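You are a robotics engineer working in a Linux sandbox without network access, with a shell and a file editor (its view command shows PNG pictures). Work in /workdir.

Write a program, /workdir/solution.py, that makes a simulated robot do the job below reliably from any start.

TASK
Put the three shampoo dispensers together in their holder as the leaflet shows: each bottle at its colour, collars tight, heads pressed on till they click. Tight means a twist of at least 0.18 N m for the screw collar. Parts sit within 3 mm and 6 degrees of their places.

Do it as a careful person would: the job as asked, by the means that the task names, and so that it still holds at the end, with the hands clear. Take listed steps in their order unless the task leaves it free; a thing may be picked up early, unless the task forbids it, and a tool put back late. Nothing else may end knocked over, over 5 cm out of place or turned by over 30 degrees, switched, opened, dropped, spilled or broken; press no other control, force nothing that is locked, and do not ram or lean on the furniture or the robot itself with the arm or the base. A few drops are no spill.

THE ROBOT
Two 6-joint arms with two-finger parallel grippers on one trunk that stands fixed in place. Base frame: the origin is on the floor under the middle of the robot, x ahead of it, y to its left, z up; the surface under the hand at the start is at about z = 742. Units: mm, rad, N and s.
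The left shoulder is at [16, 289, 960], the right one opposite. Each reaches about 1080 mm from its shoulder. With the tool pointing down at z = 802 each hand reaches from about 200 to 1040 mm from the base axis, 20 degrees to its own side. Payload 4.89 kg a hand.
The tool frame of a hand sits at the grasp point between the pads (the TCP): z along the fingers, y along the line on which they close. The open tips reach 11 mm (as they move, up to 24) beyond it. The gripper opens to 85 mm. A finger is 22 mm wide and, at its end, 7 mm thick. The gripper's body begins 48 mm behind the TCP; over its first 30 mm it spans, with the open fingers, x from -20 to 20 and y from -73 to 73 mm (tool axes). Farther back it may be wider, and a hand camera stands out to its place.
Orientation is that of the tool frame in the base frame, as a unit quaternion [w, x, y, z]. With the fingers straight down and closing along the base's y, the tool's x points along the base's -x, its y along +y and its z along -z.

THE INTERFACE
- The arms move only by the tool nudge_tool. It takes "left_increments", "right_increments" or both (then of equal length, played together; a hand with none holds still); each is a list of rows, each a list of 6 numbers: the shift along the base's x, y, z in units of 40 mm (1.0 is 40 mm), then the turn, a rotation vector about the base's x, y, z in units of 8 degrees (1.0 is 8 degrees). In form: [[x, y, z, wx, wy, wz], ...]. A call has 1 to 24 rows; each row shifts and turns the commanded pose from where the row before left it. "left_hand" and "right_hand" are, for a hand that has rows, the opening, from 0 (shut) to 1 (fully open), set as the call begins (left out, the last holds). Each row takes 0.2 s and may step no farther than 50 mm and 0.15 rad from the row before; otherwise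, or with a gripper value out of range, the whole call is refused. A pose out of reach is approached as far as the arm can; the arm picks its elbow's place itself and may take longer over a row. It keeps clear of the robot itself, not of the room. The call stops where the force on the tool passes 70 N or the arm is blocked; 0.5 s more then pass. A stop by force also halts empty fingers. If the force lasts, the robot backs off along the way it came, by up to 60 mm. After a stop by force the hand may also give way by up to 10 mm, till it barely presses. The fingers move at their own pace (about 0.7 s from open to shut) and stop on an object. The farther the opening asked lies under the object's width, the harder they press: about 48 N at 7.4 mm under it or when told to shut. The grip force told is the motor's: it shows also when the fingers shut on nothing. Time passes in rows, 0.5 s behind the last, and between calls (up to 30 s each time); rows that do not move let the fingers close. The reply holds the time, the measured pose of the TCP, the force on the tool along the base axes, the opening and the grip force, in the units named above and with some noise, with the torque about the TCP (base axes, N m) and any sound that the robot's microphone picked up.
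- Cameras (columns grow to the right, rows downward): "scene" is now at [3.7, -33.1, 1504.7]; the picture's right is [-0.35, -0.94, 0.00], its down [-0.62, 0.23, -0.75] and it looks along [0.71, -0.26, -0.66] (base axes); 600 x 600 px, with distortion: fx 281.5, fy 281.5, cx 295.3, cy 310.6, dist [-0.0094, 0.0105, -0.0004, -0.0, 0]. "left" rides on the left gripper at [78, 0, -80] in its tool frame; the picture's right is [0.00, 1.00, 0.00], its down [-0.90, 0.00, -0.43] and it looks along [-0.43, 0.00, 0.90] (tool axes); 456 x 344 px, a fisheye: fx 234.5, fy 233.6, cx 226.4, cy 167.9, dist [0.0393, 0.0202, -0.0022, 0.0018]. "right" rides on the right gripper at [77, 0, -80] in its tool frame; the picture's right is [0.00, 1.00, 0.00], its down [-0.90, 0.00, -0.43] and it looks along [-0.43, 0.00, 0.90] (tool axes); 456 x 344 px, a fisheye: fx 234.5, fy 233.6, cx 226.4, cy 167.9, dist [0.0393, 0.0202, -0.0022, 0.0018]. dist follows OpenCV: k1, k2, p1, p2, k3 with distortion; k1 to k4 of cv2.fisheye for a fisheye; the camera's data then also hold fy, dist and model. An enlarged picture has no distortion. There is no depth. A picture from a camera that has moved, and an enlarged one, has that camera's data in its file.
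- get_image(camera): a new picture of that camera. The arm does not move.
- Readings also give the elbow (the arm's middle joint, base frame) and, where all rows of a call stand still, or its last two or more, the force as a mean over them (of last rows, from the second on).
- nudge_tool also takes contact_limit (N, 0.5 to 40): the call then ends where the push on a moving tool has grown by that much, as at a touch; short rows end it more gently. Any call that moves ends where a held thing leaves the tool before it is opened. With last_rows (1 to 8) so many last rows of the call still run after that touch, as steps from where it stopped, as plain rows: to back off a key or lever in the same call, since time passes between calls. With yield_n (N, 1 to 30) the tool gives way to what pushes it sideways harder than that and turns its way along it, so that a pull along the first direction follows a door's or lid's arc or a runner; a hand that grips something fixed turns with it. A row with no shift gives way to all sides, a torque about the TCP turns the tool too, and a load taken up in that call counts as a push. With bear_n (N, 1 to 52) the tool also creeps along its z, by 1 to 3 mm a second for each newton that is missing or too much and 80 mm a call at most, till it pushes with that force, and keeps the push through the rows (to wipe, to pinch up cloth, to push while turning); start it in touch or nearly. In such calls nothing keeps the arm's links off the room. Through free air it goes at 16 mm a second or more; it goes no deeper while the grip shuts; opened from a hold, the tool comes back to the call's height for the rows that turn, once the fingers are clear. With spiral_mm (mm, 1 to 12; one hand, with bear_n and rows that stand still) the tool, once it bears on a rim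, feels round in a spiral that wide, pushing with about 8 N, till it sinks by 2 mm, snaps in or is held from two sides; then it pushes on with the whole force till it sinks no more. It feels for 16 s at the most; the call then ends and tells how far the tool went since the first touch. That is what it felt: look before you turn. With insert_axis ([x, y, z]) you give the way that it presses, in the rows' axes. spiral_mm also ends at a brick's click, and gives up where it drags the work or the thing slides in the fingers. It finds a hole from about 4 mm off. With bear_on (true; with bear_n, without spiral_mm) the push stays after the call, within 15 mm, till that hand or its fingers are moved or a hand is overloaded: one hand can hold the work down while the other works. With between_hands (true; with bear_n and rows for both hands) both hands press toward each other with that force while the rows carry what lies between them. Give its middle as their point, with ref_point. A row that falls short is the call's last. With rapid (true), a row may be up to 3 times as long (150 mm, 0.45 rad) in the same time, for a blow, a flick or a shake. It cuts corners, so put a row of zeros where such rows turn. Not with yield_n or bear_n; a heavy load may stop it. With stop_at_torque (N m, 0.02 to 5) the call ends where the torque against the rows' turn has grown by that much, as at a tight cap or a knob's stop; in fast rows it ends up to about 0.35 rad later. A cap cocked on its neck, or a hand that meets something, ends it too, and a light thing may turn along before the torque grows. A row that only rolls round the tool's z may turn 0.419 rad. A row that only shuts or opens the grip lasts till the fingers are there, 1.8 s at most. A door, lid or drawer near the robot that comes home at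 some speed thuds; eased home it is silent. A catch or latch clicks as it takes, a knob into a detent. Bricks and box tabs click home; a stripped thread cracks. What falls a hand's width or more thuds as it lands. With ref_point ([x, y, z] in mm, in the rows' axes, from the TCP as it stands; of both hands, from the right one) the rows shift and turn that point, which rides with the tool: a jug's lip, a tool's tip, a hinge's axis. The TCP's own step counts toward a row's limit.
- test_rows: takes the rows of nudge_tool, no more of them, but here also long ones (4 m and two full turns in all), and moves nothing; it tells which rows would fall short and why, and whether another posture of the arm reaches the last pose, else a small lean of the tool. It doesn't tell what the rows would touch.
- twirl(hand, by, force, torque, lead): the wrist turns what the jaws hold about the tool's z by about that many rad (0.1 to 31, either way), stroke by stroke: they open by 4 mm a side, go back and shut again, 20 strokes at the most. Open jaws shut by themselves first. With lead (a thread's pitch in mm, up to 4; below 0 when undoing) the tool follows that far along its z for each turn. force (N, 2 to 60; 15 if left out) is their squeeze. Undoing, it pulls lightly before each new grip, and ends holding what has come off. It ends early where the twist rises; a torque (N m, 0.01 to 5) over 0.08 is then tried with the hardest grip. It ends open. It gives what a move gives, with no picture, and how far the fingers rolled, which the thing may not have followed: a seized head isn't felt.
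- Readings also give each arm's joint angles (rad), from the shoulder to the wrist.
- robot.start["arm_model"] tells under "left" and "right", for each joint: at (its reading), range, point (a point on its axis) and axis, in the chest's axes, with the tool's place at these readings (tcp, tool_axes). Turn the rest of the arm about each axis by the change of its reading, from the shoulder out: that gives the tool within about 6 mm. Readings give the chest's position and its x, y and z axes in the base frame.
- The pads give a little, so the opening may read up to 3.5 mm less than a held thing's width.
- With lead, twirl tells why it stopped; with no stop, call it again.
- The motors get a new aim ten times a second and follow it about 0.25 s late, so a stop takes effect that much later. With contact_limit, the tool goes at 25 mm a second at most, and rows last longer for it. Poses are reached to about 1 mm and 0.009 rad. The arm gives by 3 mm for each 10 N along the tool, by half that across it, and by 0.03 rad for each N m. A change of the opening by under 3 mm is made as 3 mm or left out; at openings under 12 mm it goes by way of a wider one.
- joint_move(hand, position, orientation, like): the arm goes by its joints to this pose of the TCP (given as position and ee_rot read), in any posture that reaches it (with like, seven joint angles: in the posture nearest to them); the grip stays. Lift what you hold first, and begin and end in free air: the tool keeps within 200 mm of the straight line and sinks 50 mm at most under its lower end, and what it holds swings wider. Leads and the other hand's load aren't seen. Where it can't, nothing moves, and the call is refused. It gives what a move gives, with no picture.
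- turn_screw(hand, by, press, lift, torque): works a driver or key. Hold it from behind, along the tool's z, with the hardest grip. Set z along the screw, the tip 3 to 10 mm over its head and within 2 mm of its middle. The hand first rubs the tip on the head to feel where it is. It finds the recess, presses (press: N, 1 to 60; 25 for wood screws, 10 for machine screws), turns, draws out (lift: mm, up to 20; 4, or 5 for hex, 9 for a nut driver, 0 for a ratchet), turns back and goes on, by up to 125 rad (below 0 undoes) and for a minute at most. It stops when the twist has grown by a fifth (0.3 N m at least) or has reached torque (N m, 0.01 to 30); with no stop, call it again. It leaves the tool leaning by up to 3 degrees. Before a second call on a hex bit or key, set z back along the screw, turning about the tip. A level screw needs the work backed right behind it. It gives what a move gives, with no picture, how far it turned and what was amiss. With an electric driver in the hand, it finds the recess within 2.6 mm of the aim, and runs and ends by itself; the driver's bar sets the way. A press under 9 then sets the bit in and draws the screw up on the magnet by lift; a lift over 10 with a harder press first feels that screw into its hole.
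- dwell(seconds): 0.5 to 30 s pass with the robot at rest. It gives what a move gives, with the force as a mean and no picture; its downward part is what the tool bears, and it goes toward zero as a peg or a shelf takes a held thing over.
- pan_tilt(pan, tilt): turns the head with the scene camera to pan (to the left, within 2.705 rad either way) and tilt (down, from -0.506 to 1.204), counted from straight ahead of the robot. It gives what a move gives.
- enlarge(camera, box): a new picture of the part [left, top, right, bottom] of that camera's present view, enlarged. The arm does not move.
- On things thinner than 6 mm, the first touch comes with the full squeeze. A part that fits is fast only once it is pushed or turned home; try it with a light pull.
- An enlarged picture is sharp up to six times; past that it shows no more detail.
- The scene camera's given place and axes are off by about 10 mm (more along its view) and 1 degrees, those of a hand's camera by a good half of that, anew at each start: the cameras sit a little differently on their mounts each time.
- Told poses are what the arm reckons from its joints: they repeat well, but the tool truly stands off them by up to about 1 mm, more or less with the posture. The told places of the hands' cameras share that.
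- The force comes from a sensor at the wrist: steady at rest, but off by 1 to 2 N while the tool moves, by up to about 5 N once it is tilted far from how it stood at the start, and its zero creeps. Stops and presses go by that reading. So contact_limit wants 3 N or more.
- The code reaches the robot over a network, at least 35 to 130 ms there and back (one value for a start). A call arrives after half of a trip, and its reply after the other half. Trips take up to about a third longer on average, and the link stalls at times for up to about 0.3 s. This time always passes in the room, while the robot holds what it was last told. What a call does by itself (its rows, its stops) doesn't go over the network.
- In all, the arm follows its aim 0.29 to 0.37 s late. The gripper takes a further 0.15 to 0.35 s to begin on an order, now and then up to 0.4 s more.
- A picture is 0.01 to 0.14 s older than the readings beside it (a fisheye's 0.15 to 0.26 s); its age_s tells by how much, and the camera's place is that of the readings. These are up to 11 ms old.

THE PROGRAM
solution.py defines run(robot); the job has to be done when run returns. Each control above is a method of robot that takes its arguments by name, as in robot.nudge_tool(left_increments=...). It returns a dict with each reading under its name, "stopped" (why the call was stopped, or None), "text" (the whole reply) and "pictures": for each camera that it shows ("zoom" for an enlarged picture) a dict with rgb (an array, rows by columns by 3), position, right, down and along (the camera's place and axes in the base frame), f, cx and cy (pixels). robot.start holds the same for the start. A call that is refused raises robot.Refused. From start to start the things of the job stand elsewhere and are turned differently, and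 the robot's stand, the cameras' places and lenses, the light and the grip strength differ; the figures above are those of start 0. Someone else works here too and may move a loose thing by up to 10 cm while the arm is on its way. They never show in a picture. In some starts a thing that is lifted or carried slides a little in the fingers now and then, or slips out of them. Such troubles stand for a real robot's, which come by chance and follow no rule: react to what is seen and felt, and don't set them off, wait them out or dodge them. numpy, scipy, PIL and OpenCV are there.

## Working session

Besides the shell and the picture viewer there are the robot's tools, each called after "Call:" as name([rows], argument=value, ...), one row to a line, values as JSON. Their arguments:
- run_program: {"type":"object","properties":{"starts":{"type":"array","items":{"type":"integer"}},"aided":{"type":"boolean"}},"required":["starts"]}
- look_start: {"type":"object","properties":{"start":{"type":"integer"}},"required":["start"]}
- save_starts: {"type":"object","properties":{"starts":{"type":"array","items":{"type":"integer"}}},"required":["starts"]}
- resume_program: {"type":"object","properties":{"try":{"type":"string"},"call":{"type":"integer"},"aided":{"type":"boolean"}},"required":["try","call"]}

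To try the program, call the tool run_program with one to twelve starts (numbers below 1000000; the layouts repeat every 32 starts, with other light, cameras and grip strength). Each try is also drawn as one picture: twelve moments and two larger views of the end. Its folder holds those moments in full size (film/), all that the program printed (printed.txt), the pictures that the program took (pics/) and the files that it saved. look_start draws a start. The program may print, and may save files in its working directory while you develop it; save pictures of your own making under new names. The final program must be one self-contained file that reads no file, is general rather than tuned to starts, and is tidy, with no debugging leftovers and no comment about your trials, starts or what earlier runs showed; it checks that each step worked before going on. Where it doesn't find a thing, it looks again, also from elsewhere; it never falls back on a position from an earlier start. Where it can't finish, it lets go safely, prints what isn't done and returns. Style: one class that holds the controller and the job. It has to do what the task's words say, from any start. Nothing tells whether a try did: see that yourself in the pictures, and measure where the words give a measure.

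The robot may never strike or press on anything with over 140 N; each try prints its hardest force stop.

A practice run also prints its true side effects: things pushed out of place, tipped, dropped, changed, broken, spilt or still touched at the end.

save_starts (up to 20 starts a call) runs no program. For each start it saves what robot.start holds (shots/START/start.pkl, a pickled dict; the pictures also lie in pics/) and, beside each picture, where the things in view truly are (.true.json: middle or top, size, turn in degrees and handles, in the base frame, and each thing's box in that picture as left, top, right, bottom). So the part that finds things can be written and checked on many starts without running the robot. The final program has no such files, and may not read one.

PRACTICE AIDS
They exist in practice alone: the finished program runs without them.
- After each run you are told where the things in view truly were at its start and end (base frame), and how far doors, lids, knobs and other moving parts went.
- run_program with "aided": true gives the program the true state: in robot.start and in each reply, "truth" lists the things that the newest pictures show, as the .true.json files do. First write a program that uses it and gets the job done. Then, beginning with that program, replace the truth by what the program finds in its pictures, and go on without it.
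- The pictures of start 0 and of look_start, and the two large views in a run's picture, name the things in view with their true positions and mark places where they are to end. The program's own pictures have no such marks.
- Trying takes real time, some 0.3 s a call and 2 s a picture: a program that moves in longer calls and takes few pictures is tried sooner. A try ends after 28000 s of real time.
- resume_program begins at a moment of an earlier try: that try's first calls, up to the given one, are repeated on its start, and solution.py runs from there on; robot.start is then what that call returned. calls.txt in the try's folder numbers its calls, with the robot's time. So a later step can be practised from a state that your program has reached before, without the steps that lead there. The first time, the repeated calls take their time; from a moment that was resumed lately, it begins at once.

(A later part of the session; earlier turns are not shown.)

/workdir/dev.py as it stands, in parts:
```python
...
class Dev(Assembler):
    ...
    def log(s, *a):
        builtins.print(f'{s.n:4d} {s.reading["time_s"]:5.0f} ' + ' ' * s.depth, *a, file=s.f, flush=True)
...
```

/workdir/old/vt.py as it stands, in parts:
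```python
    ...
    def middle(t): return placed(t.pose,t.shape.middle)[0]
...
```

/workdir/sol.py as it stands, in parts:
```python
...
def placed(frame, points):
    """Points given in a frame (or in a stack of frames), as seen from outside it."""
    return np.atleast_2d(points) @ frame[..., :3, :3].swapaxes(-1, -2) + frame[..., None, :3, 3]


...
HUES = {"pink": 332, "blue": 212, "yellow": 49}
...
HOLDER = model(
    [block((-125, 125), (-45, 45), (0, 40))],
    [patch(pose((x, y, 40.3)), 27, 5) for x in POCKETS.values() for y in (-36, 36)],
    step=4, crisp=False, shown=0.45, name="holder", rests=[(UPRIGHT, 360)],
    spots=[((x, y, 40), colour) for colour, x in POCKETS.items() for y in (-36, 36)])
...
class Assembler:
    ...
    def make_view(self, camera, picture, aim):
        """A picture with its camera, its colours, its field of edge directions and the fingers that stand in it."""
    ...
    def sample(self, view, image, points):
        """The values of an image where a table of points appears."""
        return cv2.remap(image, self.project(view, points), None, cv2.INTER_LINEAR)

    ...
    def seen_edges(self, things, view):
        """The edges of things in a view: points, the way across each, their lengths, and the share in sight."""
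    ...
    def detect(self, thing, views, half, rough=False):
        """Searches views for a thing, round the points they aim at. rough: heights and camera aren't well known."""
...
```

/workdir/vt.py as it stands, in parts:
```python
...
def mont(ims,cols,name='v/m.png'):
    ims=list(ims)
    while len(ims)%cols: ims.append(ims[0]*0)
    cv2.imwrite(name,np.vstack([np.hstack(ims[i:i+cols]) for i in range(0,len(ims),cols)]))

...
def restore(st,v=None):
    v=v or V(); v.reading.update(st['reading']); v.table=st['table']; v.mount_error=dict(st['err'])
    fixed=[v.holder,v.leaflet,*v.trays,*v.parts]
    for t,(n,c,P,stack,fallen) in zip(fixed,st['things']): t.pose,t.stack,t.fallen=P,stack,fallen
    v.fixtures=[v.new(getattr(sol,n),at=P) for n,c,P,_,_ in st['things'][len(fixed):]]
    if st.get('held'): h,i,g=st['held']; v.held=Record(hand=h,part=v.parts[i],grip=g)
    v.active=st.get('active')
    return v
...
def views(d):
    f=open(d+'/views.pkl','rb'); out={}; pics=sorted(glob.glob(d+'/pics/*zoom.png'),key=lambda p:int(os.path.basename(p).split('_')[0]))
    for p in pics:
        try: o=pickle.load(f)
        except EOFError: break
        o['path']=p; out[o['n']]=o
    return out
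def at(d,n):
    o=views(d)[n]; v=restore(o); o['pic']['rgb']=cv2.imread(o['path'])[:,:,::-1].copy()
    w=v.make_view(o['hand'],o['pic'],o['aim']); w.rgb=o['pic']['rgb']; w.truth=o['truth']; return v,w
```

```bash
cd /workdir && W=170 ./lg 22 53 0 62 '~'; echo; W=170 ./lg 22 56 0 100 '~'
```

```text
 4 9 > find_bench [6s cpu 0]
 7 11 detect holder [7] .78 .57 .53 .51 [806.4 -125.6 768.3] yaw 103.0 tilt 0.9 ERR [6.4 -9.6 15.3] true yaw 103.0 tilt 0
 10 14 detect leaflet [10] .76 .46 .45 .43 [562.5 -117.9 874.1] yaw 87.0 tilt 1.0
 12 18 detect leaflet [12] .64 .63 .63 .59 [552.4 -280.5 865.4] yaw 86.8 tilt 0.4
 12 18 > calibrate right [19s cpu 3]
 15 26 detect holder [15] .90 .48 .46 .45 [800 -102.9 749] yaw 102.7 tilt 0.4 ERR [-0 13.1 -4] true yaw 103.0 tilt 0
 15 26 fit holder 1 [15] 0.90 share 1.00 moved [0 0.1 -0.1] [0 -0.1 -0] [800 -102.8 749] yaw 102.6 tilt 0.5 ERR [-0 13.2 -4] true yaw 103.0 tilt 0
 17 29 detect holder [17] .46 .39 .39 .37 [800 -102.8 749] yaw 102.6 tilt 0.5 ERR [-0 13.2 -4] true yaw 103.0 tilt 0
 19 33 detect holder [19] .81 .63 .56 .55 [812.7 -112.5 748.6] yaw 102.6 tilt 0.7 ERR [12.7 3.5 -4.4] true yaw 103.0 tilt 0
 19 33 fit holder 1 [19] 0.81 share 1.00 moved [0.1 0.1 -0.1] [-0 -0.1 -0.1] [812.9 -112.4 748.5] yaw 102.5 tilt 0.8 ERR [12.9 3.6 -4.5] true yaw 103.0 tilt 0
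 21 36 detect holder [21] .59 .49 .48 .41 [800.6 -116.6 755.1] yaw 102.8 tilt 0.8 ERR [0.6 -0.6 2.1] true yaw 103.0 tilt 0
 21 36 fit holder 1 [21] 0.60 share 1.00 moved [-0.2 0.3 0.2] [-0.7 0.1 -0.2] [800.4 -116.2 755.4] yaw 102.6 tilt 1.5 ERR [0.4 -0.2 2.4] true yaw 103.0 tilt 0
 23 40 detect holder [23] .57 .50 .39 .36 [800.2 -124.3 753.6] yaw 103.2 tilt 0.1 ERR [0.2 -8.3 0.6] true yaw 103.0 tilt 0
 23 40 fit holder 1 [23] 0.57 share 1.00 moved [-0.3 0.5 -0.5] [-0.9 0.1 0.1] [799.9 -123.8 753.1] yaw 103.2 tilt 1.0 ERR [-0.1 -7.8 0.1] true yaw 103.0 tilt 0
 25 44 detect holder [25] .48 .39 .35 .34 [799.9 -123.8 753.1] yaw 103.2 tilt 1.0 ERR [-0.1 -7.8 0.1] true yaw 103.0 tilt 0
 27 47 detect holder [27] .59 .45 .45 .38 [794.3 -119.3 748.7] yaw 102.0 tilt 1.9 ERR [-5.7 -3.3 -4.3] true yaw 103.0 tilt 0
 27 47 fit holder 1 [27] 0.94 share 1.00 moved [-1.7 -2.3 -6.4] [-1.7 -0.5 1] [792.6 -121.6 742.2] yaw 103.0 tilt 0.4 ERR [-7.4 -5.6 -10.8] true yaw 103.0 tilt 0
 27 47 !! TROUBLE the views of the holder do not agree
 27 47 mount [2 -10 -5.9] [-8.1 0.2 9.5] [799.9 -115 750.5] yaw 102.0 tilt 0.0 ERR [-0.1 1 -2.5] true yaw 103.0 tilt 0
 27 47 > calibrate right [50s cpu 5]
 30 58 detect holder [30] .97 .64 .48 .47 [801.8 -117.2 745.1] yaw 102.1 tilt 0.7 ERR [1.8 -1.2 -7.9] true yaw 103.0 tilt 0
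 30 58 fit holder 1 [30] 0.98 share 1.00 moved [-0 0 0] [0.2 0.2 0] [801.7 -117.2 745.1] yaw 102.1 tilt 0.9 ERR [1.7 -1.2 -7.9] true yaw 103.0 tilt 0
 32 60 detect holder [32] .93 .51 .49 .44 [800 -111.3 746] yaw 102.2 tilt 0.9 ERR [-0 4.7 -7] true yaw 103.0 tilt 0
 32 60 fit holder 1 [32] 0.93 share 1.00 moved [-0 0.1 -0.1] [0.1 0 0] [800 -111.1 745.8] yaw 102.2 tilt 1.0 ERR [-0 4.9 -7.2] true yaw 103.0 tilt 0
 34 64 detect holder [34] .90 .78 .51 .50 [804.4 -115.5 746] yaw 102.1 tilt 0.9 ERR [4.4 0.5 -7] true yaw 103.0 tilt 0
 34 64 fit holder 1 [34] 0.91 share 1.00 moved [0.3 0.1 -0.3] [0 -0.1 0] [804.7 -115.4 745.8] yaw 102.1 tilt 1.1 ERR [4.7 0.6 -7.2] true yaw 103.0 tilt 0
 36 67 detect holder [36] .98 .68 .50 .46 [799.4 -116.7 745.1] yaw 102.1 tilt 0.7 ERR [-0.6 -0.7 -7.9] true yaw 103.0 tilt 0
 36 67 fit holder 1 [36] 0.99 share 1.00 moved [0.2 -0 -0.2] [-0.1 -0.5 -0] [799.6 -116.7 744.9] yaw 102.1 tilt 1.1 ERR [-0.4 -0.7 -8.1] true yaw 103.0 tilt 0
 38 70 detect holder [38] .96 .54 .53 .50 [798 -111.9 746] yaw 102.3 tilt 1.0 ERR [-2 4.1 -7] true yaw 103.0 tilt 0
 38 70 fit holder 1 [38] 0.97 share 1.00 moved [-0 -0.1 0.1] [-0.2 0.1 0] [798 -111.9 746.1] yaw 102.3 tilt 1.2 ERR [-2 4.1 -6.9] true yaw 103.0 tilt 0
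 40 74 detect holder [40] .97 .66 .49 .45 [801.4 -119.9 746.7] yaw 102.1 tilt 1.0 ERR [1.4 -3.9 -6.3] true yaw 103.0 tilt 0
 40 74 fit holder 1 [40] 0.98 share 1.00 moved [0.1 -0.2 -0.2] [-0.1 -0.1 -0] [801.6 -120 746.5] yaw 102.1 tilt 1.1 ERR [1.6 -4 -6.5] true yaw 103.0 tilt 0
 42 78 detect holder [42] .98 .56 .54 .45 [798.5 -116.5 745.4] yaw 102.1 tilt 0.9 ERR [-1.5 -0.5 -7.6] true yaw 103.0 tilt 0
 42 78 fit holder 1 [42] 0.99 share 1.00 moved [-0.2 -0.2 -0.5] [-0.3 0.3 0.1] [798.3 -116.6 744.9] yaw 102.2 tilt 1.3 ERR [-1.7 -0.6 -8.1] true yaw 103.0 tilt 0
 42 78 mount [1.3 -1.3 -12.9] [2.6 2.5 6.6] [799.9 -116 752.6] yaw 102.4 tilt 0.0 ERR [-0.1 0 -0.4] true yaw 103.0 tilt 0
 42 78 > calibrate left [83s cpu 7]
 46 90 detect holder [46] .98 .65 .62 .53 [795 -116.9 764.9] yaw 102.5 tilt 0.4 ERR [-5 -0.9 11.9] true yaw 103.0 tilt 0
 46 90 fit holder 1 [46] 0.98 share 1.00 moved [-0 -0 0] [-0.1 -0 -0] [795 -116.9 764.9] yaw 102.5 tilt 0.5 ERR [-5 -0.9 11.9] true yaw 103.0 tilt 0
 48 94 detect holder [48] .95 .95 .64 .53 [804 -106.5 761.9] yaw 102.8 tilt 0.1 ERR [4 9.5 8.9] true yaw 103.0 tilt 0
 48 94 fit holder 1 [48] 0.95 share 1.00 moved [0 0.1 0] [0 -0 -0] [804 -106.4 761.9] yaw 102.8 tilt 0.1 ERR [4 9.6 8.9] true yaw 103.0 tilt 0
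 50 97 detect holder [50] .96 .96 .59 .49 [796.9 -108.4 763.2] yaw 102.7 tilt 0.2 ERR [-3.1 7.6 10.2] true yaw 103.0 tilt 0
 50 97 fit holder 1 [50] 0.97 share 1.00 moved [-0 0 0] [0 -0 0] [796.9 -108.3 763.2] yaw 102.8 tilt 0.2 ERR [-3.1 7.7 10.2] true yaw 103.0 tilt 0
 52 99 detect holder [52] .94 .93 .55 .49 [792.4 -110.4 761.8] yaw 102.8 tilt 0.2 ERR [-7.6 5.6 8.8] true yaw 103.0 tilt 0
 52 99 fit holder 1 [52] 0.94 share 1.00 moved [-0 0 0] [0 0 0] [792.4 -110.4 761.8] yaw 102.8 tilt 0.2 ERR [-7.6 5.6 8.8] true yaw 103.0 tilt 0
 54 102 detect holder [54] .94 .94 .50 .38 [792.3 -114.8 763.2] yaw 102.7 tilt 0.1 ERR [-7.7 1.2 10.2] true yaw 103.0 tilt 0
 54 102 fit holder 1 [54] 0.94 share 1.00 moved [-0 -0 0] [0 0 0] [792.2 -114.8 763.2] yaw 102.8 tilt 0.1 ERR [-7.8 1.2 10.2] true yaw 103.0 tilt 0
 56 104 detect holder [56] .91 .91 .63 .58 [792.6 -119.3 763.2] yaw 102.8 tilt 0.1 ERR [-7.4 -3.3 10.2] true yaw 103.0 tilt 0
 56 104 fit holder 1 [56] 0.91 share 1.00 moved [-0.1 -0 0] [0 0 0] [792.5 -119.3 763.3] yaw 102.8 tilt 0.2 ERR [-7.5 -3.3 10.3] true yaw 103.0 tilt 0
 58 108 detect holder [58] .98 .98 .65 .62 [797.3 -109.1 763.8] yaw 102.4 tilt 0.3 ERR [-2.7 6.9 10.8] true yaw 103.0 tilt 0
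 58 108 fit holder 1 [58] 0.99 share 1.00 moved [-0 -0 -0] [-0.1 0.1 -0] [797.3 -109.1 763.8] yaw 102.4 tilt 0.4 ERR [-2.7 6.9 10.8] true yaw 103.0 tilt 0
 58 108 mount [0.8 -3.6 13.3] [-0.6 -3.2 0.6] [800.3 -115.9 752.4] yaw 102.5 tilt 0.0 ERR [0.3 0.1 -0.6] true yaw 103.0 tilt 0
 58 108 > find_parts [116s cpu 10]
 58 108 detect leaflet [12] .81 .67 .65 .62 [557.6 -109.2 865] yaw 86.5 tilt 0.2 ERR [0.6 -0.2 -1] true yaw 87.0 tilt 0
 58 108 > seek tray [121s cpu 11]
 60 112 detect tray [60] .83 .50 .49 .49 [804.4 -441.9 738.4] yaw 87.4 tilt 0.0 ERR [-0.6 -0.9 -1.6] true yaw 87.0 tilt 0
 60 112 > seek tray [125s cpu 12]
 62 117 detect tray [62] .91 .52 .51 .48 [835.1 163.8 737.1] yaw 86.6 tilt 0.3 ERR [0.1 -1.2 -24.9] true yaw 87.0 tilt 0
 62 117 detect bottle [60, 62] .80 .80 .34 .33 [722.6 -382.6 798.6] yaw 1.6 tilt 0.1 ERR [0.6 -0.6 -0.4] true yaw 91.0 tilt 0
 62 117 detect bottle [60, 62] .84 .83 .53 .53 [762.3 -495.2 798.1] yaw 80.3 tilt 0.1 ERR [0.3 -1.2 -0.9] true yaw 80.0 tilt 0
 62 117 detect bottle [60, 62] .82 .81 .36 .31 [877.3 -395 798.6] yaw 6.5 tilt 0.1 ERR [0.3 -1 -0.4] true yaw 96.0 tilt 0
 62 117 detect pump [60, 62] .75 .74 .72 .47 [760 244.7 808.6] yaw 0.0 tilt 0.1 ERR [-0 -0.3 -0.4] true yaw 87.0 tilt 0
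 62 117 detect pump [60, 62] .74 .72 .47 .44 [755.6 169.8 808.6] yaw 0.0 tilt 0.0 ERR [0.6 -0.2 -0.4] true yaw 87.0 tilt 0
 62 117 detect pump [60, 62] .72 .47 .44 .40 [751.1 94.7 808.3] yaw 0.2 tilt 0.1 ERR [0.1 -0.3 -0.7] true yaw 87.0 tilt 0
 62 117 detect collar [60, 62] .82 .75 .74 .60 [836.2 89.7 745.6] yaw -0.2 tilt 0.0 ERR [0.2 -0.3 -0.4] true yaw -93.0 tilt 0
 62 117 detect collar [60, 62] .75 .74 .60 .48 [841.1 164.2 745.8] yaw -0.5 tilt 0.0 ERR [1.1 -0.8 -0.2] true yaw -93.0 tilt 0
 62 117 detect collar [60, 62] .74 .60 .48 .44 [845.7 238.7 745.5] yaw -0.2 tilt 0.0 ERR [0.7 -1.3 -0.5] true yaw -93.0 tilt 0
 62 117 detect head [60, 62] 0.00 .84 .78 .71 [911 85.1 747.3] yaw -4.7 tilt 0.0 ERR [0.5 -0.8 -0.7] true yaw 87.0 tilt 0
 62 117 detect head [60, 62] 0.00 .78 .71 .64 [915.5 160.2 747.4] yaw -4.5 tilt 0.0 ERR [-0 -0.7 -0.6] true yaw 87.0 tilt 0
 62 117 detect head [60, 62] 0.00 0.00 .71 .64 [919.9 235 747.4] yaw -3.4 tilt 0.0 ERR [0.4 -0.7 -0.6] true yaw 87.0 tilt 0
 62 117 > install [163s cpu 26]
 62 117 > pick bottle [163s cpu 26]

 4 9 > find_bench [7s cpu 1]
 7 12 detect holder [7] .76 .50 .48 .47 [850.1 -63.2 748.1] yaw 88.7 tilt 0.9 ERR [11.1 15.8 -3.9] true yaw 89.0 tilt 0
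 10 14 detect leaflet [10] .62 .41 .40 .37 [591.9 -62.2 860.6] yaw 90.6 tilt 1.0
 12 18 detect leaflet [12] .84 .70 .69 .67 [580.2 -71.4 867.5] yaw 90.7 tilt 0.2
 12 18 > calibrate right [18s cpu 2]
 15 26 detect holder [15] .99 .65 .64 .52 [842.7 -82.8 755] yaw 88.7 tilt 0.3 ERR [3.7 -3.8 3] true yaw 89.0 tilt 0
 15 26 fit holder 1 [15] 0.99 share 1.00 moved [-0 -0 -0] [-0.1 0.1 -0] [842.7 -82.8 755] yaw 88.7 tilt 0.4 ERR [3.7 -3.8 3] true yaw 89.0 tilt 0
 17 29 detect holder [17] .61 .59 .37 .36 [840.6 -70.5 750.3] yaw 88.9 tilt 0.2 ERR [1.6 8.5 -1.7] true yaw 89.0 tilt 0
 17 29 fit holder 1 [17] 0.61 share 1.00 moved [-0 0.3 -0] [-0.1 0 0] [840.6 -70.2 750.3] yaw 88.9 tilt 0.4 ERR [1.6 8.8 -1.7] true yaw 89.0 tilt 0
 19 33 detect holder [19] .91 .63 .59 .52 [835.9 -82 750.6] yaw 88.9 tilt 0.1 ERR [-3.1 -3 -1.4] true yaw 89.0 tilt 0
 19 33 fit holder 1 [19] 0.91 share 1.00 moved [0.1 0 -0.1] [-0 -0 -0] [836 -82 750.6] yaw 88.8 tilt 0.1 ERR [-3 -3 -1.4] true yaw 89.0 tilt 0
 21 37 detect holder [21] .97 .62 .62 .50 [836.9 -77.4 754.8] yaw 88.7 tilt 0.2 ERR [-2.1 1.6 2.8] true yaw 89.0 tilt 0
 21 37 fit holder 1 [21] 0.97 share 1.00 moved [0 -0 0] [-0 -0 0] [836.9 -77.4 754.8] yaw 88.7 tilt 0.2 ERR [-2.1 1.6 2.8] true yaw 89.0 tilt 0
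 23 41 detect holder [23] .98 .62 .49 .43 [836.6 -76.3 751.5] yaw 88.8 tilt 0.2 ERR [-2.4 2.7 -0.5] true yaw 89.0 tilt 0
 23 41 fit holder 1 [23] 0.98 share 1.00 moved [0.1 -0.1 -0.1] [-0 -0 -0] [836.7 -76.4 751.4] yaw 88.8 tilt 0.3 ERR [-2.3 2.6 -0.6] true yaw 89.0 tilt 0
 25 43 detect holder [25] .98 .64 .62 .50 [838.2 -75.9 753.4] yaw 88.7 tilt 0.4 ERR [-0.8 3.1 1.4] true yaw 89.0 tilt 0
 25 43 fit holder 1 [25] 0.98 share 1.00 moved [0 -0 -0] [-0.1 -0 0] [838.2 -75.9 753.4] yaw 88.7 tilt 0.6 ERR [-0.8 3.1 1.4] true yaw 89.0 tilt 0
 27 47 detect holder [27] .70 .51 .50 .47 [841.5 -77.3 755.9] yaw 88.4 tilt 0.9 ERR [2.5 1.7 3.9] true yaw 89.0 tilt 0
 27 47 fit holder 1 [27] 0.99 share 1.00 moved [0.2 0.1 -0.6] [0.3 0.2 0.2] [841.7 -77.2 755.3] yaw 88.6 tilt 0.6 ERR [2.7 1.8 3.3] true yaw 89.0 tilt 0
 27 47 !! TROUBLE the views of the holder do not agree
 27 47 mount [2.8 4.9 1.6] [2 -2.9 0.9] [839.4 -79.7 752.9] yaw 88.6 tilt 0.0 ERR [0.4 -0.7 0.9] true yaw 89.0 tilt 0
 27 47 > calibrate right [45s cpu 5]
 30 57 detect holder [30] .99 .66 .64 .52 [839.9 -80.1 753.5] yaw 88.6 tilt 0.3 ERR [0.9 -1.1 1.5] true yaw 89.0 tilt 0
 30 57 fit holder 1 [30] 0.99 share 1.00 moved [0 -0 -0] [-0.1 -0.1 -0] [839.9 -80.1 753.4] yaw 88.6 tilt 0.4 ERR [0.9 -1.1 1.4] true yaw 89.0 tilt 0
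 32 60 detect holder [32] .95 .95 .59 .51 [839 -80.9 751.7] yaw 88.6 tilt 0.3 ERR [0 -1.9 -0.3] true yaw 89.0 tilt 0
 32 60 fit holder 1 [32] 0.95 share 1.00 moved [-0 -0 0] [-0 0 -0] [839 -80.9 751.7] yaw 88.6 tilt 0.4 ERR [0 -1.9 -0.3] true yaw 89.0 tilt 0
 34 64 detect holder [34] .91 .65 .51 .46 [838.6 -80 752.5] yaw 88.6 tilt 0.2 ERR [-0.4 -1 0.5] true yaw 89.0 tilt 0
 34 64 fit holder 1 [34] 0.91 share 1.00 moved [-0 -0 0] [-0 0 -0] [838.6 -80 752.5] yaw 88.6 tilt 0.2 ERR [-0.4 -1 0.5] true yaw 89.0 tilt 0
 36 68 detect holder [36] .98 .63 .63 .50 [838.5 -80.3 752.3] yaw 88.7 tilt 0.2 ERR [-0.5 -1.3 0.3] true yaw 89.0 tilt 0
 36 68 fit holder 1 [36] 0.98 share 1.00 moved [-0 0 -0.1] [0 0.1 0] [838.5 -80.3 752.3] yaw 88.7 tilt 0.3 ERR [-0.5 -1.3 0.3] true yaw 89.0 tilt 0
 38 72 detect holder [38] .98 .64 .59 .51 [839.5 -78.9 753.1] yaw 88.6 tilt 0.0 ERR [0.5 0.1 1.1] true yaw 89.0 tilt 0
 38 72 fit holder 1 [38] 0.98 share 1.00 moved [0 -0 -0] [-0 -0 -0] [839.5 -78.9 753] yaw 88.6 tilt 0.1 ERR [0.5 0.1 1] true yaw 89.0 tilt 0
 40 75 detect holder [40] .97 .61 .55 .50 [840.5 -79.9 752.3] yaw 88.6 tilt 0.3 ERR [1.5 -0.9 0.3] true yaw 89.0 tilt 0
 40 75 fit holder 1 [40] 0.97 share 1.00 moved [-0 -0 -0] [-0.1 0 0] [840.5 -79.9 752.3] yaw 88.6 tilt 0.3 ERR [1.5 -0.9 0.3] true yaw 89.0 tilt 0
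 42 78 detect holder [42] .98 .65 .64 .52 [839.2 -80.6 752.7] yaw 88.6 tilt 0.1 ERR [0.2 -1.6 0.7] true yaw 89.0 tilt 0
 42 78 fit holder 1 [42] 0.98 share 1.00 moved [-0 -0 0] [-0 0 -0] [839.2 -80.6 752.7] yaw 88.6 tilt 0.1 ERR [0.2 -1.6 0.7] true yaw 89.0 tilt 0
 42 78 mount [2.1 4.5 2.5] [1.2 -2 0.6] [839.6 -80.1 751.7] yaw 88.6 tilt 0.0 ERR [0.6 -1.1 -0.3] true yaw 89.0 tilt 0
 42 78 > calibrate left [78s cpu 7]
 45 89 detect holder [45] .96 .95 .51 .47 [838.6 -72.9 760.3] yaw 88.5 tilt 0.4 ERR [-0.4 6.1 8.3] true yaw 89.0 tilt 0
 45 89 fit holder 1 [45] 0.96 share 1.00 moved [-0 0 0] [0 0 0] [838.6 -72.8 760.3] yaw 88.5 tilt 0.4 ERR [-0.4 6.2 8.3] true yaw 89.0 tilt 0
 47 91 detect holder [47] .95 .95 .60 .52 [835.3 -74.1 759.8] yaw 88.4 tilt 0.4 ERR [-3.7 4.9 7.8] true yaw 89.0 tilt 0
 47 91 fit holder 1 [47] 0.95 share 1.00 moved [-0.1 0.1 0.1] [0 0.1 0] [835.2 -74 760] yaw 88.4 tilt 0.5 ERR [-3.8 5 8] true yaw 89.0 tilt 0
 49 94 detect holder [49] .98 .64 .30 .22 [837.2 -77.8 761.8] yaw 88.6 tilt 0.4 ERR [-1.8 1.2 9.8] true yaw 89.0 tilt 0
 49 94 fit holder 1 [49] 0.98 share 1.00 moved [-0.1 0.1 0.1] [0 0.1 0] [837.1 -77.7 761.9] yaw 88.6 tilt 0.5 ERR [-1.9 1.3 9.9] true yaw 89.0 tilt 0
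 51 96 detect holder [51] .94 .66 .64 .53 [833.6 -76.6 760] yaw 88.4 tilt 0.4 ERR [-5.4 2.4 8] true yaw 89.0 tilt 0
 51 96 fit holder 1 [51] 0.94 share 1.00 moved [-0.1 0.1 0.1] [-0 0 -0] [833.5 -76.5 760.1] yaw 88.4 tilt 0.5 ERR [-5.5 2.5 8.1] true yaw 89.0 tilt 0
 53 101 detect holder [53] .95 .64 .59 .48 [841.3 -73.2 759.3] yaw 89.0 tilt 0.6 ERR [2.3 5.8 7.3] true yaw 89.0 tilt 0
 53 101 fit holder 1 [53] 0.95 share 1.00 moved [0 -0 -0] [-0.1 -0.1 0] [841.3 -73.2 759.3] yaw 89.0 tilt 0.6 ERR [2.3 5.8 7.3] true yaw 89.0 tilt 0
 55 103 detect holder [55] .97 .64 .62 .50 [839.6 -75.7 761.3] yaw 88.8 tilt 0.5 ERR [0.6 3.3 9.3] true yaw 89.0 tilt 0
 55 103 fit holder 1 [55] 0.97 share 1.00 moved [0 -0 -0] [-0.2 -0.2 -0] [839.6 -75.7 761.3] yaw 88.8 tilt 0.7 ERR [0.6 3.3 9.3] true yaw 89.0 tilt 0
 57 106 detect holder [57] [839.6 -75.7 761.3] yaw 88.8 tilt 0.7 ERR [0.6 3.3 9.3] true yaw 89.0 tilt 0
 57 106 mount [-1.6 -5.1 9.5] [-2.2 3.3 2.3] [839.1 -79.4 752] yaw 88.6 tilt 0.0 ERR [0.1 -0.4 0] true yaw 89.0 tilt 0
 57 106 > find_parts [109s cpu 10]
 57 106 detect leaflet [12] .85 .68 .66 .64 [581.2 -74.6 864.6] yaw 90.7 tilt 0.2 ERR [0.2 -1.6 -0.4] true yaw 91.0 tilt 0
 57 106 > seek tray [114s cpu 11]
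 60 118 detect tray [60] .71 .45 .35 .28 [881.8 -391.9 738.6] yaw 92.5 tilt 0.7 ERR [-6.2 -0.9 -0.4] true yaw 93.0 tilt 0
 60 118 > seek tray [124s cpu 11]
 63 129 detect tray [63] .89 .52 .29 .28 [843.5 206.9 736] yaw 92.3 tilt 0.1 ERR [-0.5 -1.1 -26] true yaw 92.0 tilt 0
 63 129 detect bottle [60, 63] .36 none
 63 129 detect bottle [60, 63] .80 .80 .43 .34 [850.7 -447.2 798] yaw 85.7 tilt 0.1 ERR [-0.3 0.8 -0] true yaw 86.0 tilt 0
 63 129 detect bottle [60, 63] .77 .76 .51 .48 [956.1 -337.4 797.6] yaw 12.2 tilt 0.1 ERR [0.1 0.6 -0.4] true yaw 102.0 tilt 0
 63 129 detect pump [60, 63] .74 .71 .70 .46 [767 129.6 808.1] yaw -0.3 tilt 0.0 ERR [0 0.6 0.1] true yaw 92.0 tilt 0
 63 129 detect pump [60, 63] .71 .70 .46 .43 [764.2 204.5 808.2] yaw -0.2 tilt 0.0 ERR [0.2 0.5 0.2] true yaw 92.0 tilt 0
 63 129 detect pump [60, 63] .70 .46 .43 .42 [761.1 279.2 808.2] yaw -0.5 tilt 0.1 ERR [0.1 0.2 0.2] true yaw 92.0 tilt 0
 63 129 detect collar [60, 63] .80 .75 .74 .51 [852.4 132.5 745.2] yaw 0.3 tilt 0.0 ERR [0.4 -0.5 0.2] true yaw -88.0 tilt 0
 63 129 detect collar [60, 63] .75 .74 .51 .47 [846.6 282.2 745] yaw 0.1 tilt 0.0 ERR [0.6 -0.8 0] true yaw -88.0 tilt 0
 63 129 detect collar [60, 63] .74 .51 .47 .42 [849.9 207 745.2] yaw -0.2 tilt 0.0 ERR [0.9 -1 0.2] true yaw -88.0 tilt 0
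 63 129 detect head [60, 63] .76 .69 .69 .60 [926.8 135.6 747] yaw 2.0 tilt 0.0 ERR [-0.7 -0.1 -0] true yaw 92.0 tilt 0
 63 129 detect head [60, 63] .69 .69 .52 .50 [920.5 285.6 747.1] yaw 2.4 tilt 0.0 ERR [0 0 0.1] true yaw 92.0 tilt 0
 63 129 detect head [60, 63] .69 .52 .48 .47 [923.7 210.8 747] yaw 1.8 tilt 0.0 ERR [0.2 0.1 0.1] true yaw 92.0 tilt 0
 63 129 > hunt bottle [184s cpu 27]
 65 149 fit bottle 1 [65] 0.00 share 0.00 moved [0 0 0] [0 0 0] [837.1 -161.4 804] yaw -1.4 tilt 0.0 ERR [36.1 178.6 6] true yaw 97.0 tilt 0
 65 149 detect bottle [65] none
 67 151 fit bottle 1 [67] 0.00 share 0.00 moved [0 0 0] [0 0 0] [837.1 -161.4 804] yaw -1.4 tilt 0.0 ERR [36.1 178.6 6] true yaw 97.0 tilt 0
 67 151 detect bottle [67] none
 69 155 fit bottle 1 [69] 0.00 share 0.00 moved [0 0 0] [0 0 0] [837.1 -161.4 804] yaw -1.4 tilt 0.0 ERR [36.1 178.6 6] true yaw 97.0 tilt 0
 69 155 detect bottle [69] none
 71 157 fit bottle 1 [71] 0.00 share 0.00 moved [0 0 0] [0 0 0] [837.1 -161.4 804] yaw -1.4 tilt 0.0 ERR [36.1 178.6 6] true yaw 97.0 tilt 0
 71 157 detect bottle [71] none
 73 162 fit bottle 1 [73] 0.00 share 0.00 moved [0 0 0] [0 0 0] [837.1 -161.4 804] yaw -1.4 tilt 0.0 ERR [36.1 178.6 6] true yaw 97.0 tilt 0
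 73 162 detect bottle [73] .24 .22 none
 75 164 fit bottle 1 [75] 0.00 share 0.00 moved [0 0 0] [0 0 0] [837.1 -161.4 804] yaw -1.4 tilt 0.0 ERR [36.1 178.6 6] true yaw 97.0 tilt 0
 75 164 detect bottle [75] .24 .21 .19 none
 77 168 fit bottle 1 [77] 0.00 share 0.00 moved [0 0 0] [0 0 0] [837.1 -161.4 804] yaw -1.4 tilt 0.0 ERR [36.1 178.6 6] true yaw 97.0 tilt 0
 77 168 detect bottle [77] none
 79 170 fit bottle 1 [79] 0.00 share 0.00 moved [0 0 0] [0 0 0] [837.1 -161.4 804] yaw -1.4 tilt 0.0 ERR [36.1 178.6 6] true yaw 97.0 tilt 0
 79 170 detect bottle [79] none
 79 170 !! TROUBLE a bottle is not to be seen
 79 170 > hunt bottle [217s cpu 30]
 81 174 fit bottle 1 [81] 0.00 share 0.00 moved [0 0 0] [0 0 0] [837.1 -161.4 804] yaw -1.4 tilt 0.0 ERR [36.1 178.6 6] true yaw 97.0 tilt 0
 81 174 detect bottle [81] .36 .25 .24 none
 83 176 fit bottle 1 [83] 0.00 share 0.00 moved [0 0 0] [0 0 0] [837.1 -161.4 804] yaw -1.4 tilt 0.0 ERR [36.1 178.6 6] true yaw 97.0 tilt 0
 83 176 detect bottle [83] .23 .22 .20 none
 85 181 fit bottle 1 [85] 0.00 share 0.00 moved [0 0 0] [0 0 0] [837.1 -161.4 804] yaw -1.4 tilt 0.0 ERR [36.1 178.6 6] true yaw 97.0 tilt 0
 85 181 detect bottle [85] none
 87 183 fit bottle 1 [87] 0.00 share 0.00 moved [0 0 0] [0 0 0] [837.1 -161.4 804] yaw -1.4 tilt 0.0 ERR [36.1 178.6 6] true yaw 97.0 tilt 0
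 87 183 detect bottle [87] none
 89 187 fit bottle 1 [89] 0.00 share 0.00 moved [0 0 0] [0 0 0] [837.1 -161.4 804] yaw -1.4 tilt 0.0 ERR [36.1 178.6 6] true yaw 97.0 tilt 0
 89 187 detect bottle [89] .20 none
 91 189 fit bottle 1 [91] 0.00 share 0.00 moved [0 0 0] [0 0 0] [837.1 -161.4 804] yaw -1.4 tilt 0.0 ERR [36.1 178.6 6] true yaw 97.0 tilt 0
 91 189 detect bottle [91] .22 .21 none
 93 194 fit bottle 1 [93] 0.00 share 0.00 moved [0 0 0] [0 0 0] [837.1 -161.4 804] yaw -1.4 tilt 0.0 ERR [36.1 178.6 6] true yaw 97.0 tilt 0
 93 194 detect bottle [93] none
 95 196 fit bottle 1 [95] 0.17 share 0.49 moved [0 0 0] [0 0 0] [837.1 -161.4 804] yaw -1.4 tilt 0.0 ERR [36.1 178.6 6] true yaw 97.0 tilt 0
 95 196 detect bottle [95] none
 95 196 !! TROUBLE a bottle is not to be seen
 95 196 > hunt bottle [241s cpu 34]
 97 201 fit bottle 1 [97] 0.00 share 0.00 moved [0 0 0] [0 0 0] [837.1 -161.4 804] yaw -1.4 tilt 0.0 ERR [36.1 178.6 6] true yaw 97.0 tilt 0
 97 201 detect bottle [97] .24 .21 .20 none
```

```bash
cd /workdir && export OMP_NUM_THREADS=1 OPENBLAS_NUM_THREADS=1 && W=150 ./lg 22 56 98 106 '~' ; python - <<'E'
from vt import *
d='runs/022_start56'; ims=[]
for n in (55,57,60,65,81,99):
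    v,w=at(d,n); ims.append(w.rgb[:,:,::-1])
    for t in map(thing,w.truth):
        if t and (t.shape is HOLDER and n<58 or t.colour=='pink'):
            sp=np.array([s[0] for s in t.shape.spots]); print(n,t.shape.name,v.sample(w,w.hsv,placed(t.pose,sp)[:,None])[:,0].round(2).tolist())
mont([cv2.resize(i,(456,456)) for i in ims],3)
E
```

```text
 101 213 fit bottle 1 [101] 0.25 share 0.26 moved [0 0 0] [0 0 0] [837.1 -161.4 804] yaw -1.4 tilt 0.0 ERR [36.1 178.6 6] true yaw 97.0 tilt 0
 101 213 detect bottle [101] .76 .75 .43 .40 [801.8 -340.9 798.1] yaw 6.4 tilt 0.5 ERR [0.8 -0.9 0.1] true yaw 97.0 tilt 0
 103 216 fit bottle 1 [103] 0.85 share 1.00 moved [0.1 -0.1 0.5] [0.4 0.1 0.2] [801.9 -340.9 798.6] yaw 6.6 tilt 0.1 ERR [0.9 -0.9 0.6] true yaw 97.0 
 103 216 > install [259s cpu 36]
 103 216 > pick bottle [259s cpu 36]
 105 221 fit bottle 1 [105] 0.88 share 1.00 moved [0.6 -1.6 0.3] [-0.2 0.2 -0.5] [956.7 -339.1 797.8] yaw 11.7 tilt 0.2 ERR [0.7 -1.1 -0.2] true yaw 1
55 holder [[281.1099853515625, 0.30000001192092896, 197.4499969482422], [287.67999267578125, 0.33000001311302185, 190.92999267578125], [211.24000549316406, 0.5799999833106995, 226.11000061035156], [210.77999877929688, 0.6700000166893005, 219.0500030517578], [72.91999816894531, 0.47999998927116394, 206.0], [69.69999694824219, 0.6000000238418579, 200.47000122070312]]
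55 bottle [[0.0, 0.0, 0.0], [0.0, 0.0, 0.0], [0.0, 0.0, 0.0], [0.0, 0.0, 0.0]]
57 holder [[284.5, 0.30000001192092896, 187.5800018310547], [286.1600036621094, 0.30000001192092896, 178.25], [210.9600067138672, 0.550000011920929, 220.10000610351562], [211.2899932861328, 0.6100000143051147, 210.60000610351562], [86.93000030517578, 0.25999999046325684, 211.10000610351562], [78.2699966430664, 0.3700000047683716, 205.00999450683594]]
57 bottle [[0.0, 0.0, 0.0], [0.0, 0.0, 0.0], [0.0, 0.0, 0.0], [0.0, 0.0, 0.0]]
60 bottle [[285.55999755859375, 0.28999999165534973, 189.97999572753906], [310.6700134277344, 0.4099999964237213, 135.67999267578125], [280.3800048828125, 0.27000001072883606, 193.35000610351562], [296.32000732421875, 0.3199999928474426, 168.8000030517578]]
65 bottle [[294.1700134277344, 0.3199999928474426, 157.74000549316406], [299.82000732421875, 0.3400000035762787, 146.5], [283.20001220703125, 0.25999999046325684, 172.7100067138672], [299.9700012207031, 0.36000001430511475, 146.47999572753906]]
81 bottle [[292.6300048828125, 0.3199999928474426, 178.05999755859375], [300.0, 0.3499999940395355, 160.38999938964844], [283.2300109863281, 0.27000001072883606, 191.44000244140625], [300.8999938964844, 0.36000001430511475, 162.25]]Traceback (most recent call last):
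  File "<stdin>", line 4, in <module>
  File "/workdir/vt.py", line 49, in at
    o=views(d)[n]; v=restore(o); o['pic']['rgb']=cv2.imread(o['path'])[:,:,::-1].copy()
      ~~~~~~~~^^^
KeyError: 99
```

View /workdir/v/m.png

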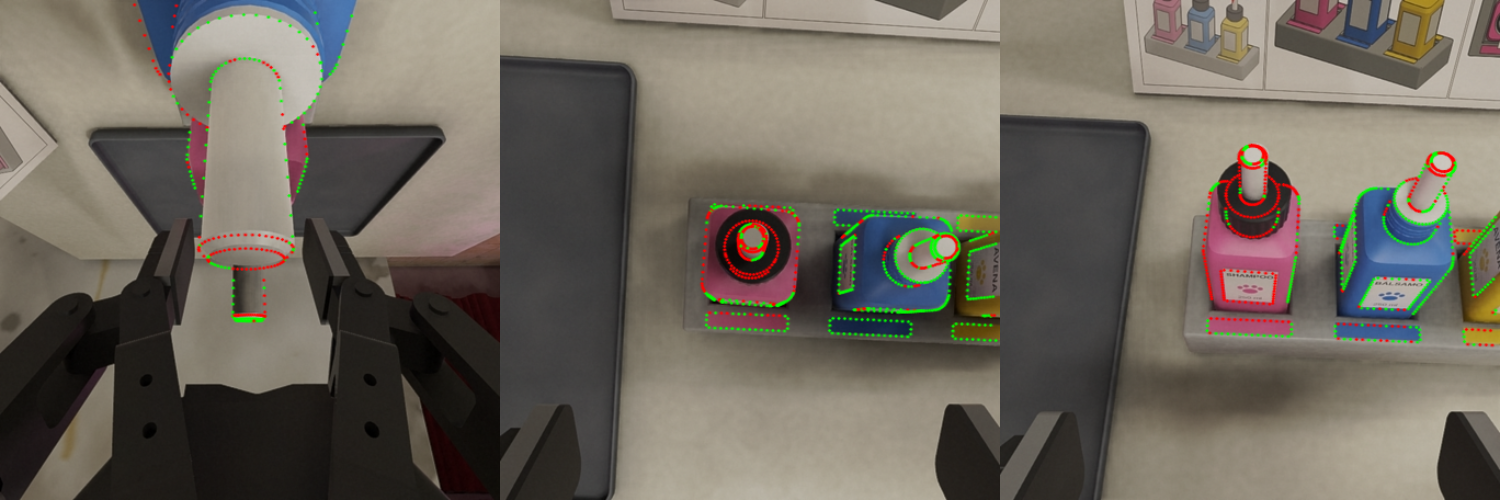

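```bash
cd /workdir && export OMP_NUM_THREADS=1 OPENBLAS_NUM_THREADS=1 && python - <<'E'
from vt import *
ims=[]
for d in sorted(glob.glob('runs/02[02]_start*')):
    V_=views(d); n=[k for k,o in V_.items() if o['hand']!='scene'][3]
    im=cv2.imread(V_[n]['path']); ims.append(cv2.resize(im,(228,228))); cv2.putText(ims[-1],d[-2:],(5,20),0,.7,(0,0,255),2)
mont(ims,6)
E
```

```text
(no output)
```

View /workdir/v/m.png

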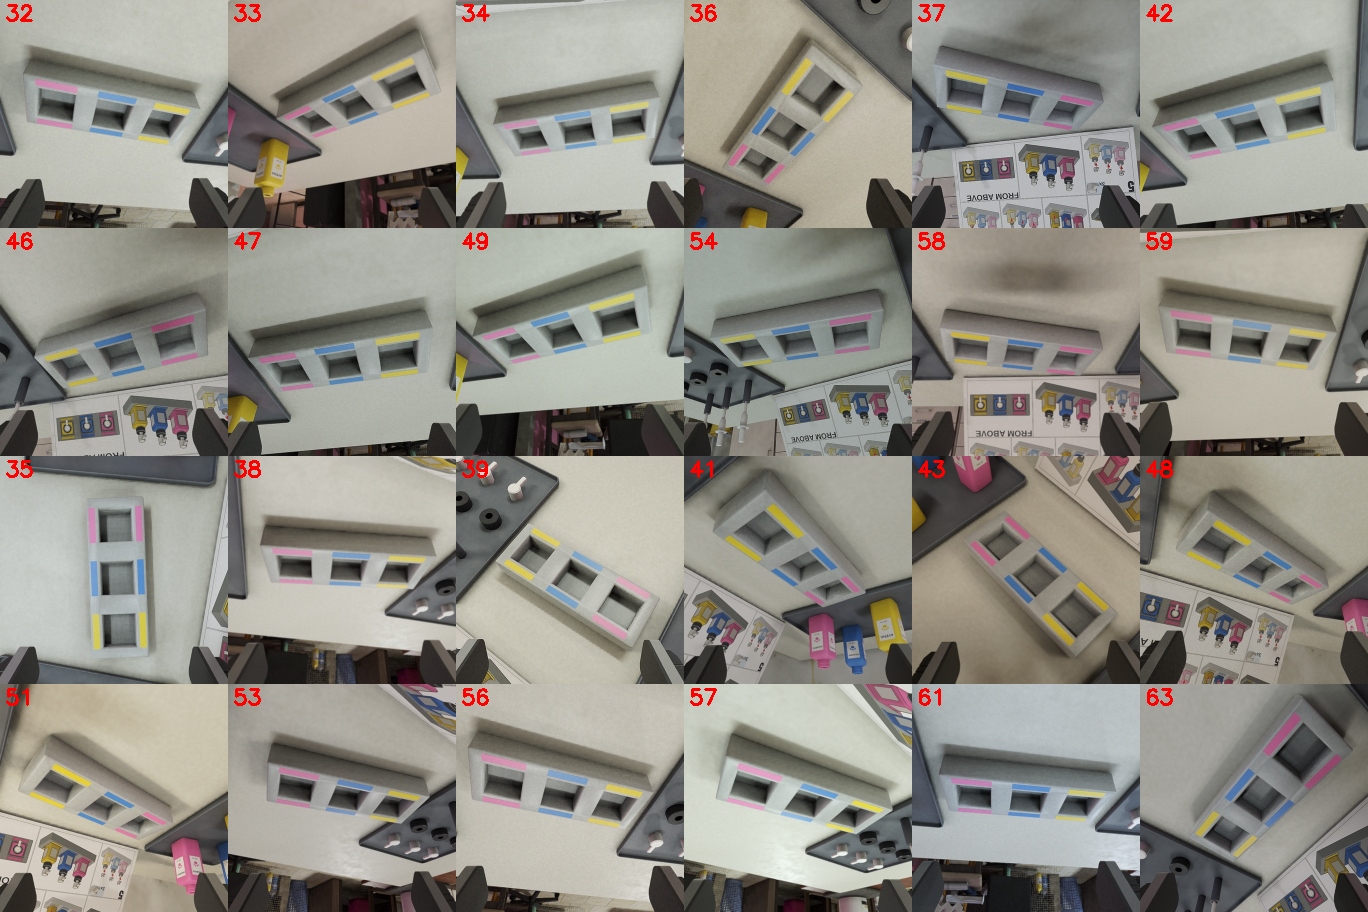

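```bash
cd /workdir && export OMP_NUM_THREADS=1 OPENBLAS_NUM_THREADS=1 && cat > col.py <<'E'
from vt import *
import collections
R=collections.defaultdict(list)
for d in sorted(glob.glob('runs/02[02]_start*')):
    V_=views(d); L=open(d+'/log.txt').read(); end=int([l for l in L.split('\n') if '> install' in l or '> hunt' in l][0].split()[0])
    for n,o in V_.items():
        if n>end: break
        v=restore(V_[min(k for k in V_ if k>end)]); v.reading.update(o['reading']); o['pic']['rgb']=rgb=cv2.imread(o['path'])[:,:,::-1].copy()
        w=v.make_view(o['hand'],o['pic'],o['aim'])
        f=cv2.blur(cv2.GaussianBlur(np.float32(rgb),(0,0),.9),(3,3))+1
        tint=np.median(f/f.mean(2,keepdims=True),axis=(0,1)); H=[cv2.cvtColor(f,cv2.COLOR_RGB2HSV),cv2.cvtColor(f/tint,cv2.COLOR_RGB2HSV)]
        if o['hand']=='scene':
            if not v.detect(v.holder,[w],200,True) or n>7: continue
        for t in [v.holder]+v.parts*(o['hand']!='scene'):
            if t.pose is None: continue
            if norm((v.middle(t)-o['aim'])[:2])>200 or v.seen_edges([t],w)[3]<.95: continue
            for sp,c in t.shape.spots:
                R[t.shape.name,c or t.colour].append([v.sample(w,h,placed(t.pose,np.array(sp))[:,None])[0,0] for h in H])
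for k,x in sorted(R.items()):
    x=np.array(x); x[...,0]=(x[...,0]-HUES.get(k[1],0)+180)%360-180
    for j in (0,1): print(k,len(x),'wb' if j else 'raw',*[np.percentile(x[:,j,c],[0,1,5,50,95,99,100]).round(2 if c==1 else 0) for c in range(3)])
E
python col.py
```

```text
('bottle', 'blue') 104 raw [-1. -1. -1.  3.  6.  7.  7.] [0.3  0.33 0.4  0.58 0.69 0.77 0.83] [ 64.  64.  78. 156. 201. 219. 220.]
('bottle', 'blue') 104 wb [2. 2. 3. 5. 8. 9. 9.] [0.4  0.41 0.44 0.62 0.71 0.77 0.79] [ 65.  66.  82. 165. 210. 218. 234.]
('bottle', 'pink') 100 raw [-11. -10.  -7.   3.   9.  11.  12.] [0.29 0.29 0.32 0.45 0.56 0.64 0.65] [ 91.  97. 124. 179. 221. 235. 244.]
('bottle', 'pink') 100 wb [-14. -13. -12.  -8.  -1.   0.   3.] [0.29 0.3  0.32 0.44 0.54 0.63 0.63] [ 91.  94. 117. 171. 212. 223. 231.]
('bottle', 'yellow') 104 raw [-8. -7. -3.  1.  8. 23. 24.] [0.44 0.46 0.5  0.68 0.82 0.94 0.96] [ 60.  73. 111. 183. 223. 239. 248.]
('bottle', 'yellow') 104 wb [-6. -5. -2.  3.  5.  5.  6.] [0.41 0.42 0.47 0.64 0.81 0.94 0.95] [ 57.  70. 110. 174. 215. 227. 236.]
('collar', 'black') 80 raw [-175. -173. -169.   30.  156.  173.  175.] [0.01 0.01 0.02 0.1  0.26 0.46 0.49] [  6.   7.   9.  18.  59.  81. 108.]
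('collar', 'black') 80 wb [-180. -174. -162. -135.  168.  179.  180.] [0.01 0.02 0.02 0.1  0.23 0.33 0.36] [  6.   7.   9.  18.  60.  81. 107.]
('head', 'white') 150 raw [-179. -179. -161.   45.  175.  179.  180.] [0.   0.01 0.01 0.04 0.12 0.22 0.22] [126. 162. 181. 214. 253. 256. 256.]
('head', 'white') 150 wb [-144. -142. -137. -130. -121.  -83.   41.] [0.02 0.03 0.03 0.05 0.08 0.1  0.11] [120. 160. 180. 217. 251. 269. 272.]
('holder', 'blue') 762 raw [-5. -5. -4. -1.  3.  5.  6.] [0.23 0.27 0.35 0.52 0.64 0.68 0.69] [118. 136. 157. 192. 220. 229. 245.]
('holder', 'blue') 762 wb [-1. -1. -0.  2.  5.  7.  9.] [0.28 0.34 0.39 0.55 0.66 0.68 0.69] [126. 147. 165. 200. 229. 238. 241.]
('holder', 'pink') 762 raw [-52. -45. -12.  -2.   6.   9.  15.] [0.16 0.2  0.26 0.38 0.49 0.52 0.57] [129. 147. 166. 202. 232. 243. 246.]
('holder', 'pink') 762 wb [-33. -21. -14. -11.  -8.  -3.  -0.] [0.15 0.22 0.26 0.38 0.48 0.51 0.54] [126. 147. 165. 198. 227. 232. 240.]
('holder', 'yellow') 762 raw [-3. -1.  0.  4.  9. 22. 39.] [0.21 0.32 0.42 0.61 0.76 0.79 0.84] [150. 155. 173. 209. 239. 249. 256.]
('holder', 'yellow') 762 wb [0. 1. 2. 4. 6. 7. 9.] [0.21 0.31 0.38 0.59 0.73 0.76 0.8 ] [143. 153. 169. 204. 232. 240. 245.]
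('pump', 'white') 10 raw [ 35.  35.  36.  84. 173. 173. 173.] [0.02 0.02 0.02 0.04 0.06 0.07 0.07] [176. 176. 177. 228. 256. 256. 256.]
('pump', 'white') 10 wb [-149. -149. -149. -124. -122. -122. -121.] [0.03 0.03 0.03 0.04 0.07 0.07 0.07] [177. 177. 178. 230. 263. 263. 263.]
```

```bash
cd /workdir && export OMP_NUM_THREADS=1 OPENBLAS_NUM_THREADS=1 && cat > solution.py <<'E'
def run(robot):
    for k in range(12):
        r=robot.nudge_tool(left_increments=[[0,0,-.05,0,0,0],[0]*6]); print(r['left_position'],r['left_contact_force'],r.get('heard'))
    r=robot.nudge_tool(left_increments=[[0,0,.5,0,0,0]]*4)
    r=robot.get_image(camera='left')
    for t in r['truth']:
        if t['name'] in('pump head',): print(t)
E
```

```text
(no output)
```

Call:
resume_program(try="022_start53", call=453, aided=true)

```text
start 53: the program ran to its end; ended at 842 s after 14 calls; force stops 0; side effects: none; picture: runs/023_start53/film.png
truly, at the start (base frame, mm): bottle holder middle [800.0, -116.0, 753.0], turned 103.0 degrees; pink pump bottle middle [722.0, -382.0, 799.0], turned 91.0 degrees; dip pump middle [751.0, 95.0, 809.0], turned 87.0 degrees; blue pump bottle middle [762.0, -494.0, 799.0], turned 80.0 degrees; dip pump middle [755.0, 170.0, 809.0], turned 87.0 degrees; yellow pump bottle middle [877.0, -394.0, 799.0], turned 96.0 degrees; dip pump middle [760.0, 245.0, 809.0], turned 87.0 degrees; screw collar middle [836.0, 90.0, 746.0], turned -93.0 degrees; pump head middle [921.0, 85.0, 748.0], turned 87.0 degrees; screw collar middle [840.0, 165.0, 746.0], turned -93.0 degrees; pump head middle [926.0, 160.0, 748.0], turned 87.0 degrees; screw collar middle [845.0, 240.0, 746.0], turned -93.0 degrees; pump head middle [930.0, 235.0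, 748.0], turned 87.0 degrees; dispenser leaflet middle [557.0, -109.0, 866.0], turned 87.0 degrees; pump tray middle [835.0, 165.0, 762.0], turned 87.0 degrees
truly, at the end (base frame, mm): bottle holder middle [800.0, -116.0, 753.0], turned 103.0 degrees; pink pump bottle middle [818.0, -196.0, 805.0], turned 101.0 degrees; dip pump middle [800.0, -116.0, 827.0], turned 82.0 degrees; blue pump bottle middle [800.0, -116.0, 805.0], turned 100.0 degrees; dip pump middle [819.0, -196.0, 827.0], turned 84.0 degrees; yellow pump bottle middle [783.0, -36.0, 805.0], turned 100.0 degrees; dip pump middle [782.0, -35.0, 827.0], turned 85.0 degrees; screw collar middle [783.0, -36.0, 863.0], turned -107.0 degrees; pump head middle [921.0, 85.0, 748.0], turned 87.0 degrees; screw collar middle [800.0, -116.0, 863.0], turned -106.0 degrees; pump head middle [829.0, -193.0, 897.0], turned 104.0 degrees; screw collar middle [818.0, -196.0, 863.0], turned -113.0 degrees; pump head middle [930.0, 235.0, 748.0], turned 87.0 degrees; dispenser leaflet middle [557.0, -109.0, 866.0], turned 87.0 degrees; bottle tray middle [805.0, -441.0, 740.0], turned 87.0 degrees; pump tray middle [835.0, 165.0, 762.0], turned 87.0 degrees
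[816.5, -194.5, 933.8] [-0.1, 1.1, 15.5] None
[816.6, -194.6, 933.8] [-0.5, 1.0, 17.8] None
[816.8, -194.8, 933.7] [-0.1, 1.4, 20.1] None
[816.9, -194.9, 933.6] [-0.6, 1.5, 23.0] None
[817.0, -194.9, 933.6] [-1.3, 1.8, 26.4] None
[816.5, -194.8, 932.9] [-1.6, 0.6, 28.4] None
[816.5, -194.9, 932.8] [-1.3, 1.5, 30.5] None
[816.5, -194.9, 932.8] [-1.7, 2.7, 33.8] None
[816.4, -195.0, 932.7] [-1.6, 1.8, 36.1] None
[816.5, -194.7, 932.6] [-2.0, 0.8, 39.5] None
[816.4, -194.9, 932.6] [-2.5, 2.3, 42.3] None
[816.4, -195.0, 932.5] [-2.8, 3.0, 45.6] None
{'name': 'pump head', 'centre': [921.0, 85.0, 748.0], 'size': [25.0, 46.0, 22.0], 'yaw': 87.0, 'tilt': 0, 'foot_top_z': [737.0, 759.0]}
{'name': 'pump head', 'centre': [829.0, -193.0, 897.0], 'size': [25.0, 46.0, 22.0], 'yaw': 104.0, 'tilt': 1, 'foot_top_z': [885.0, 908.0]}
{'name': 'pump head', 'centre': [930.0, 235.0, 748.0], 'size': [25.0, 46.0, 22.0], 'yaw': 87.0, 'tilt': 0, 'foot_top_z': [737.0, 759.0]}
```

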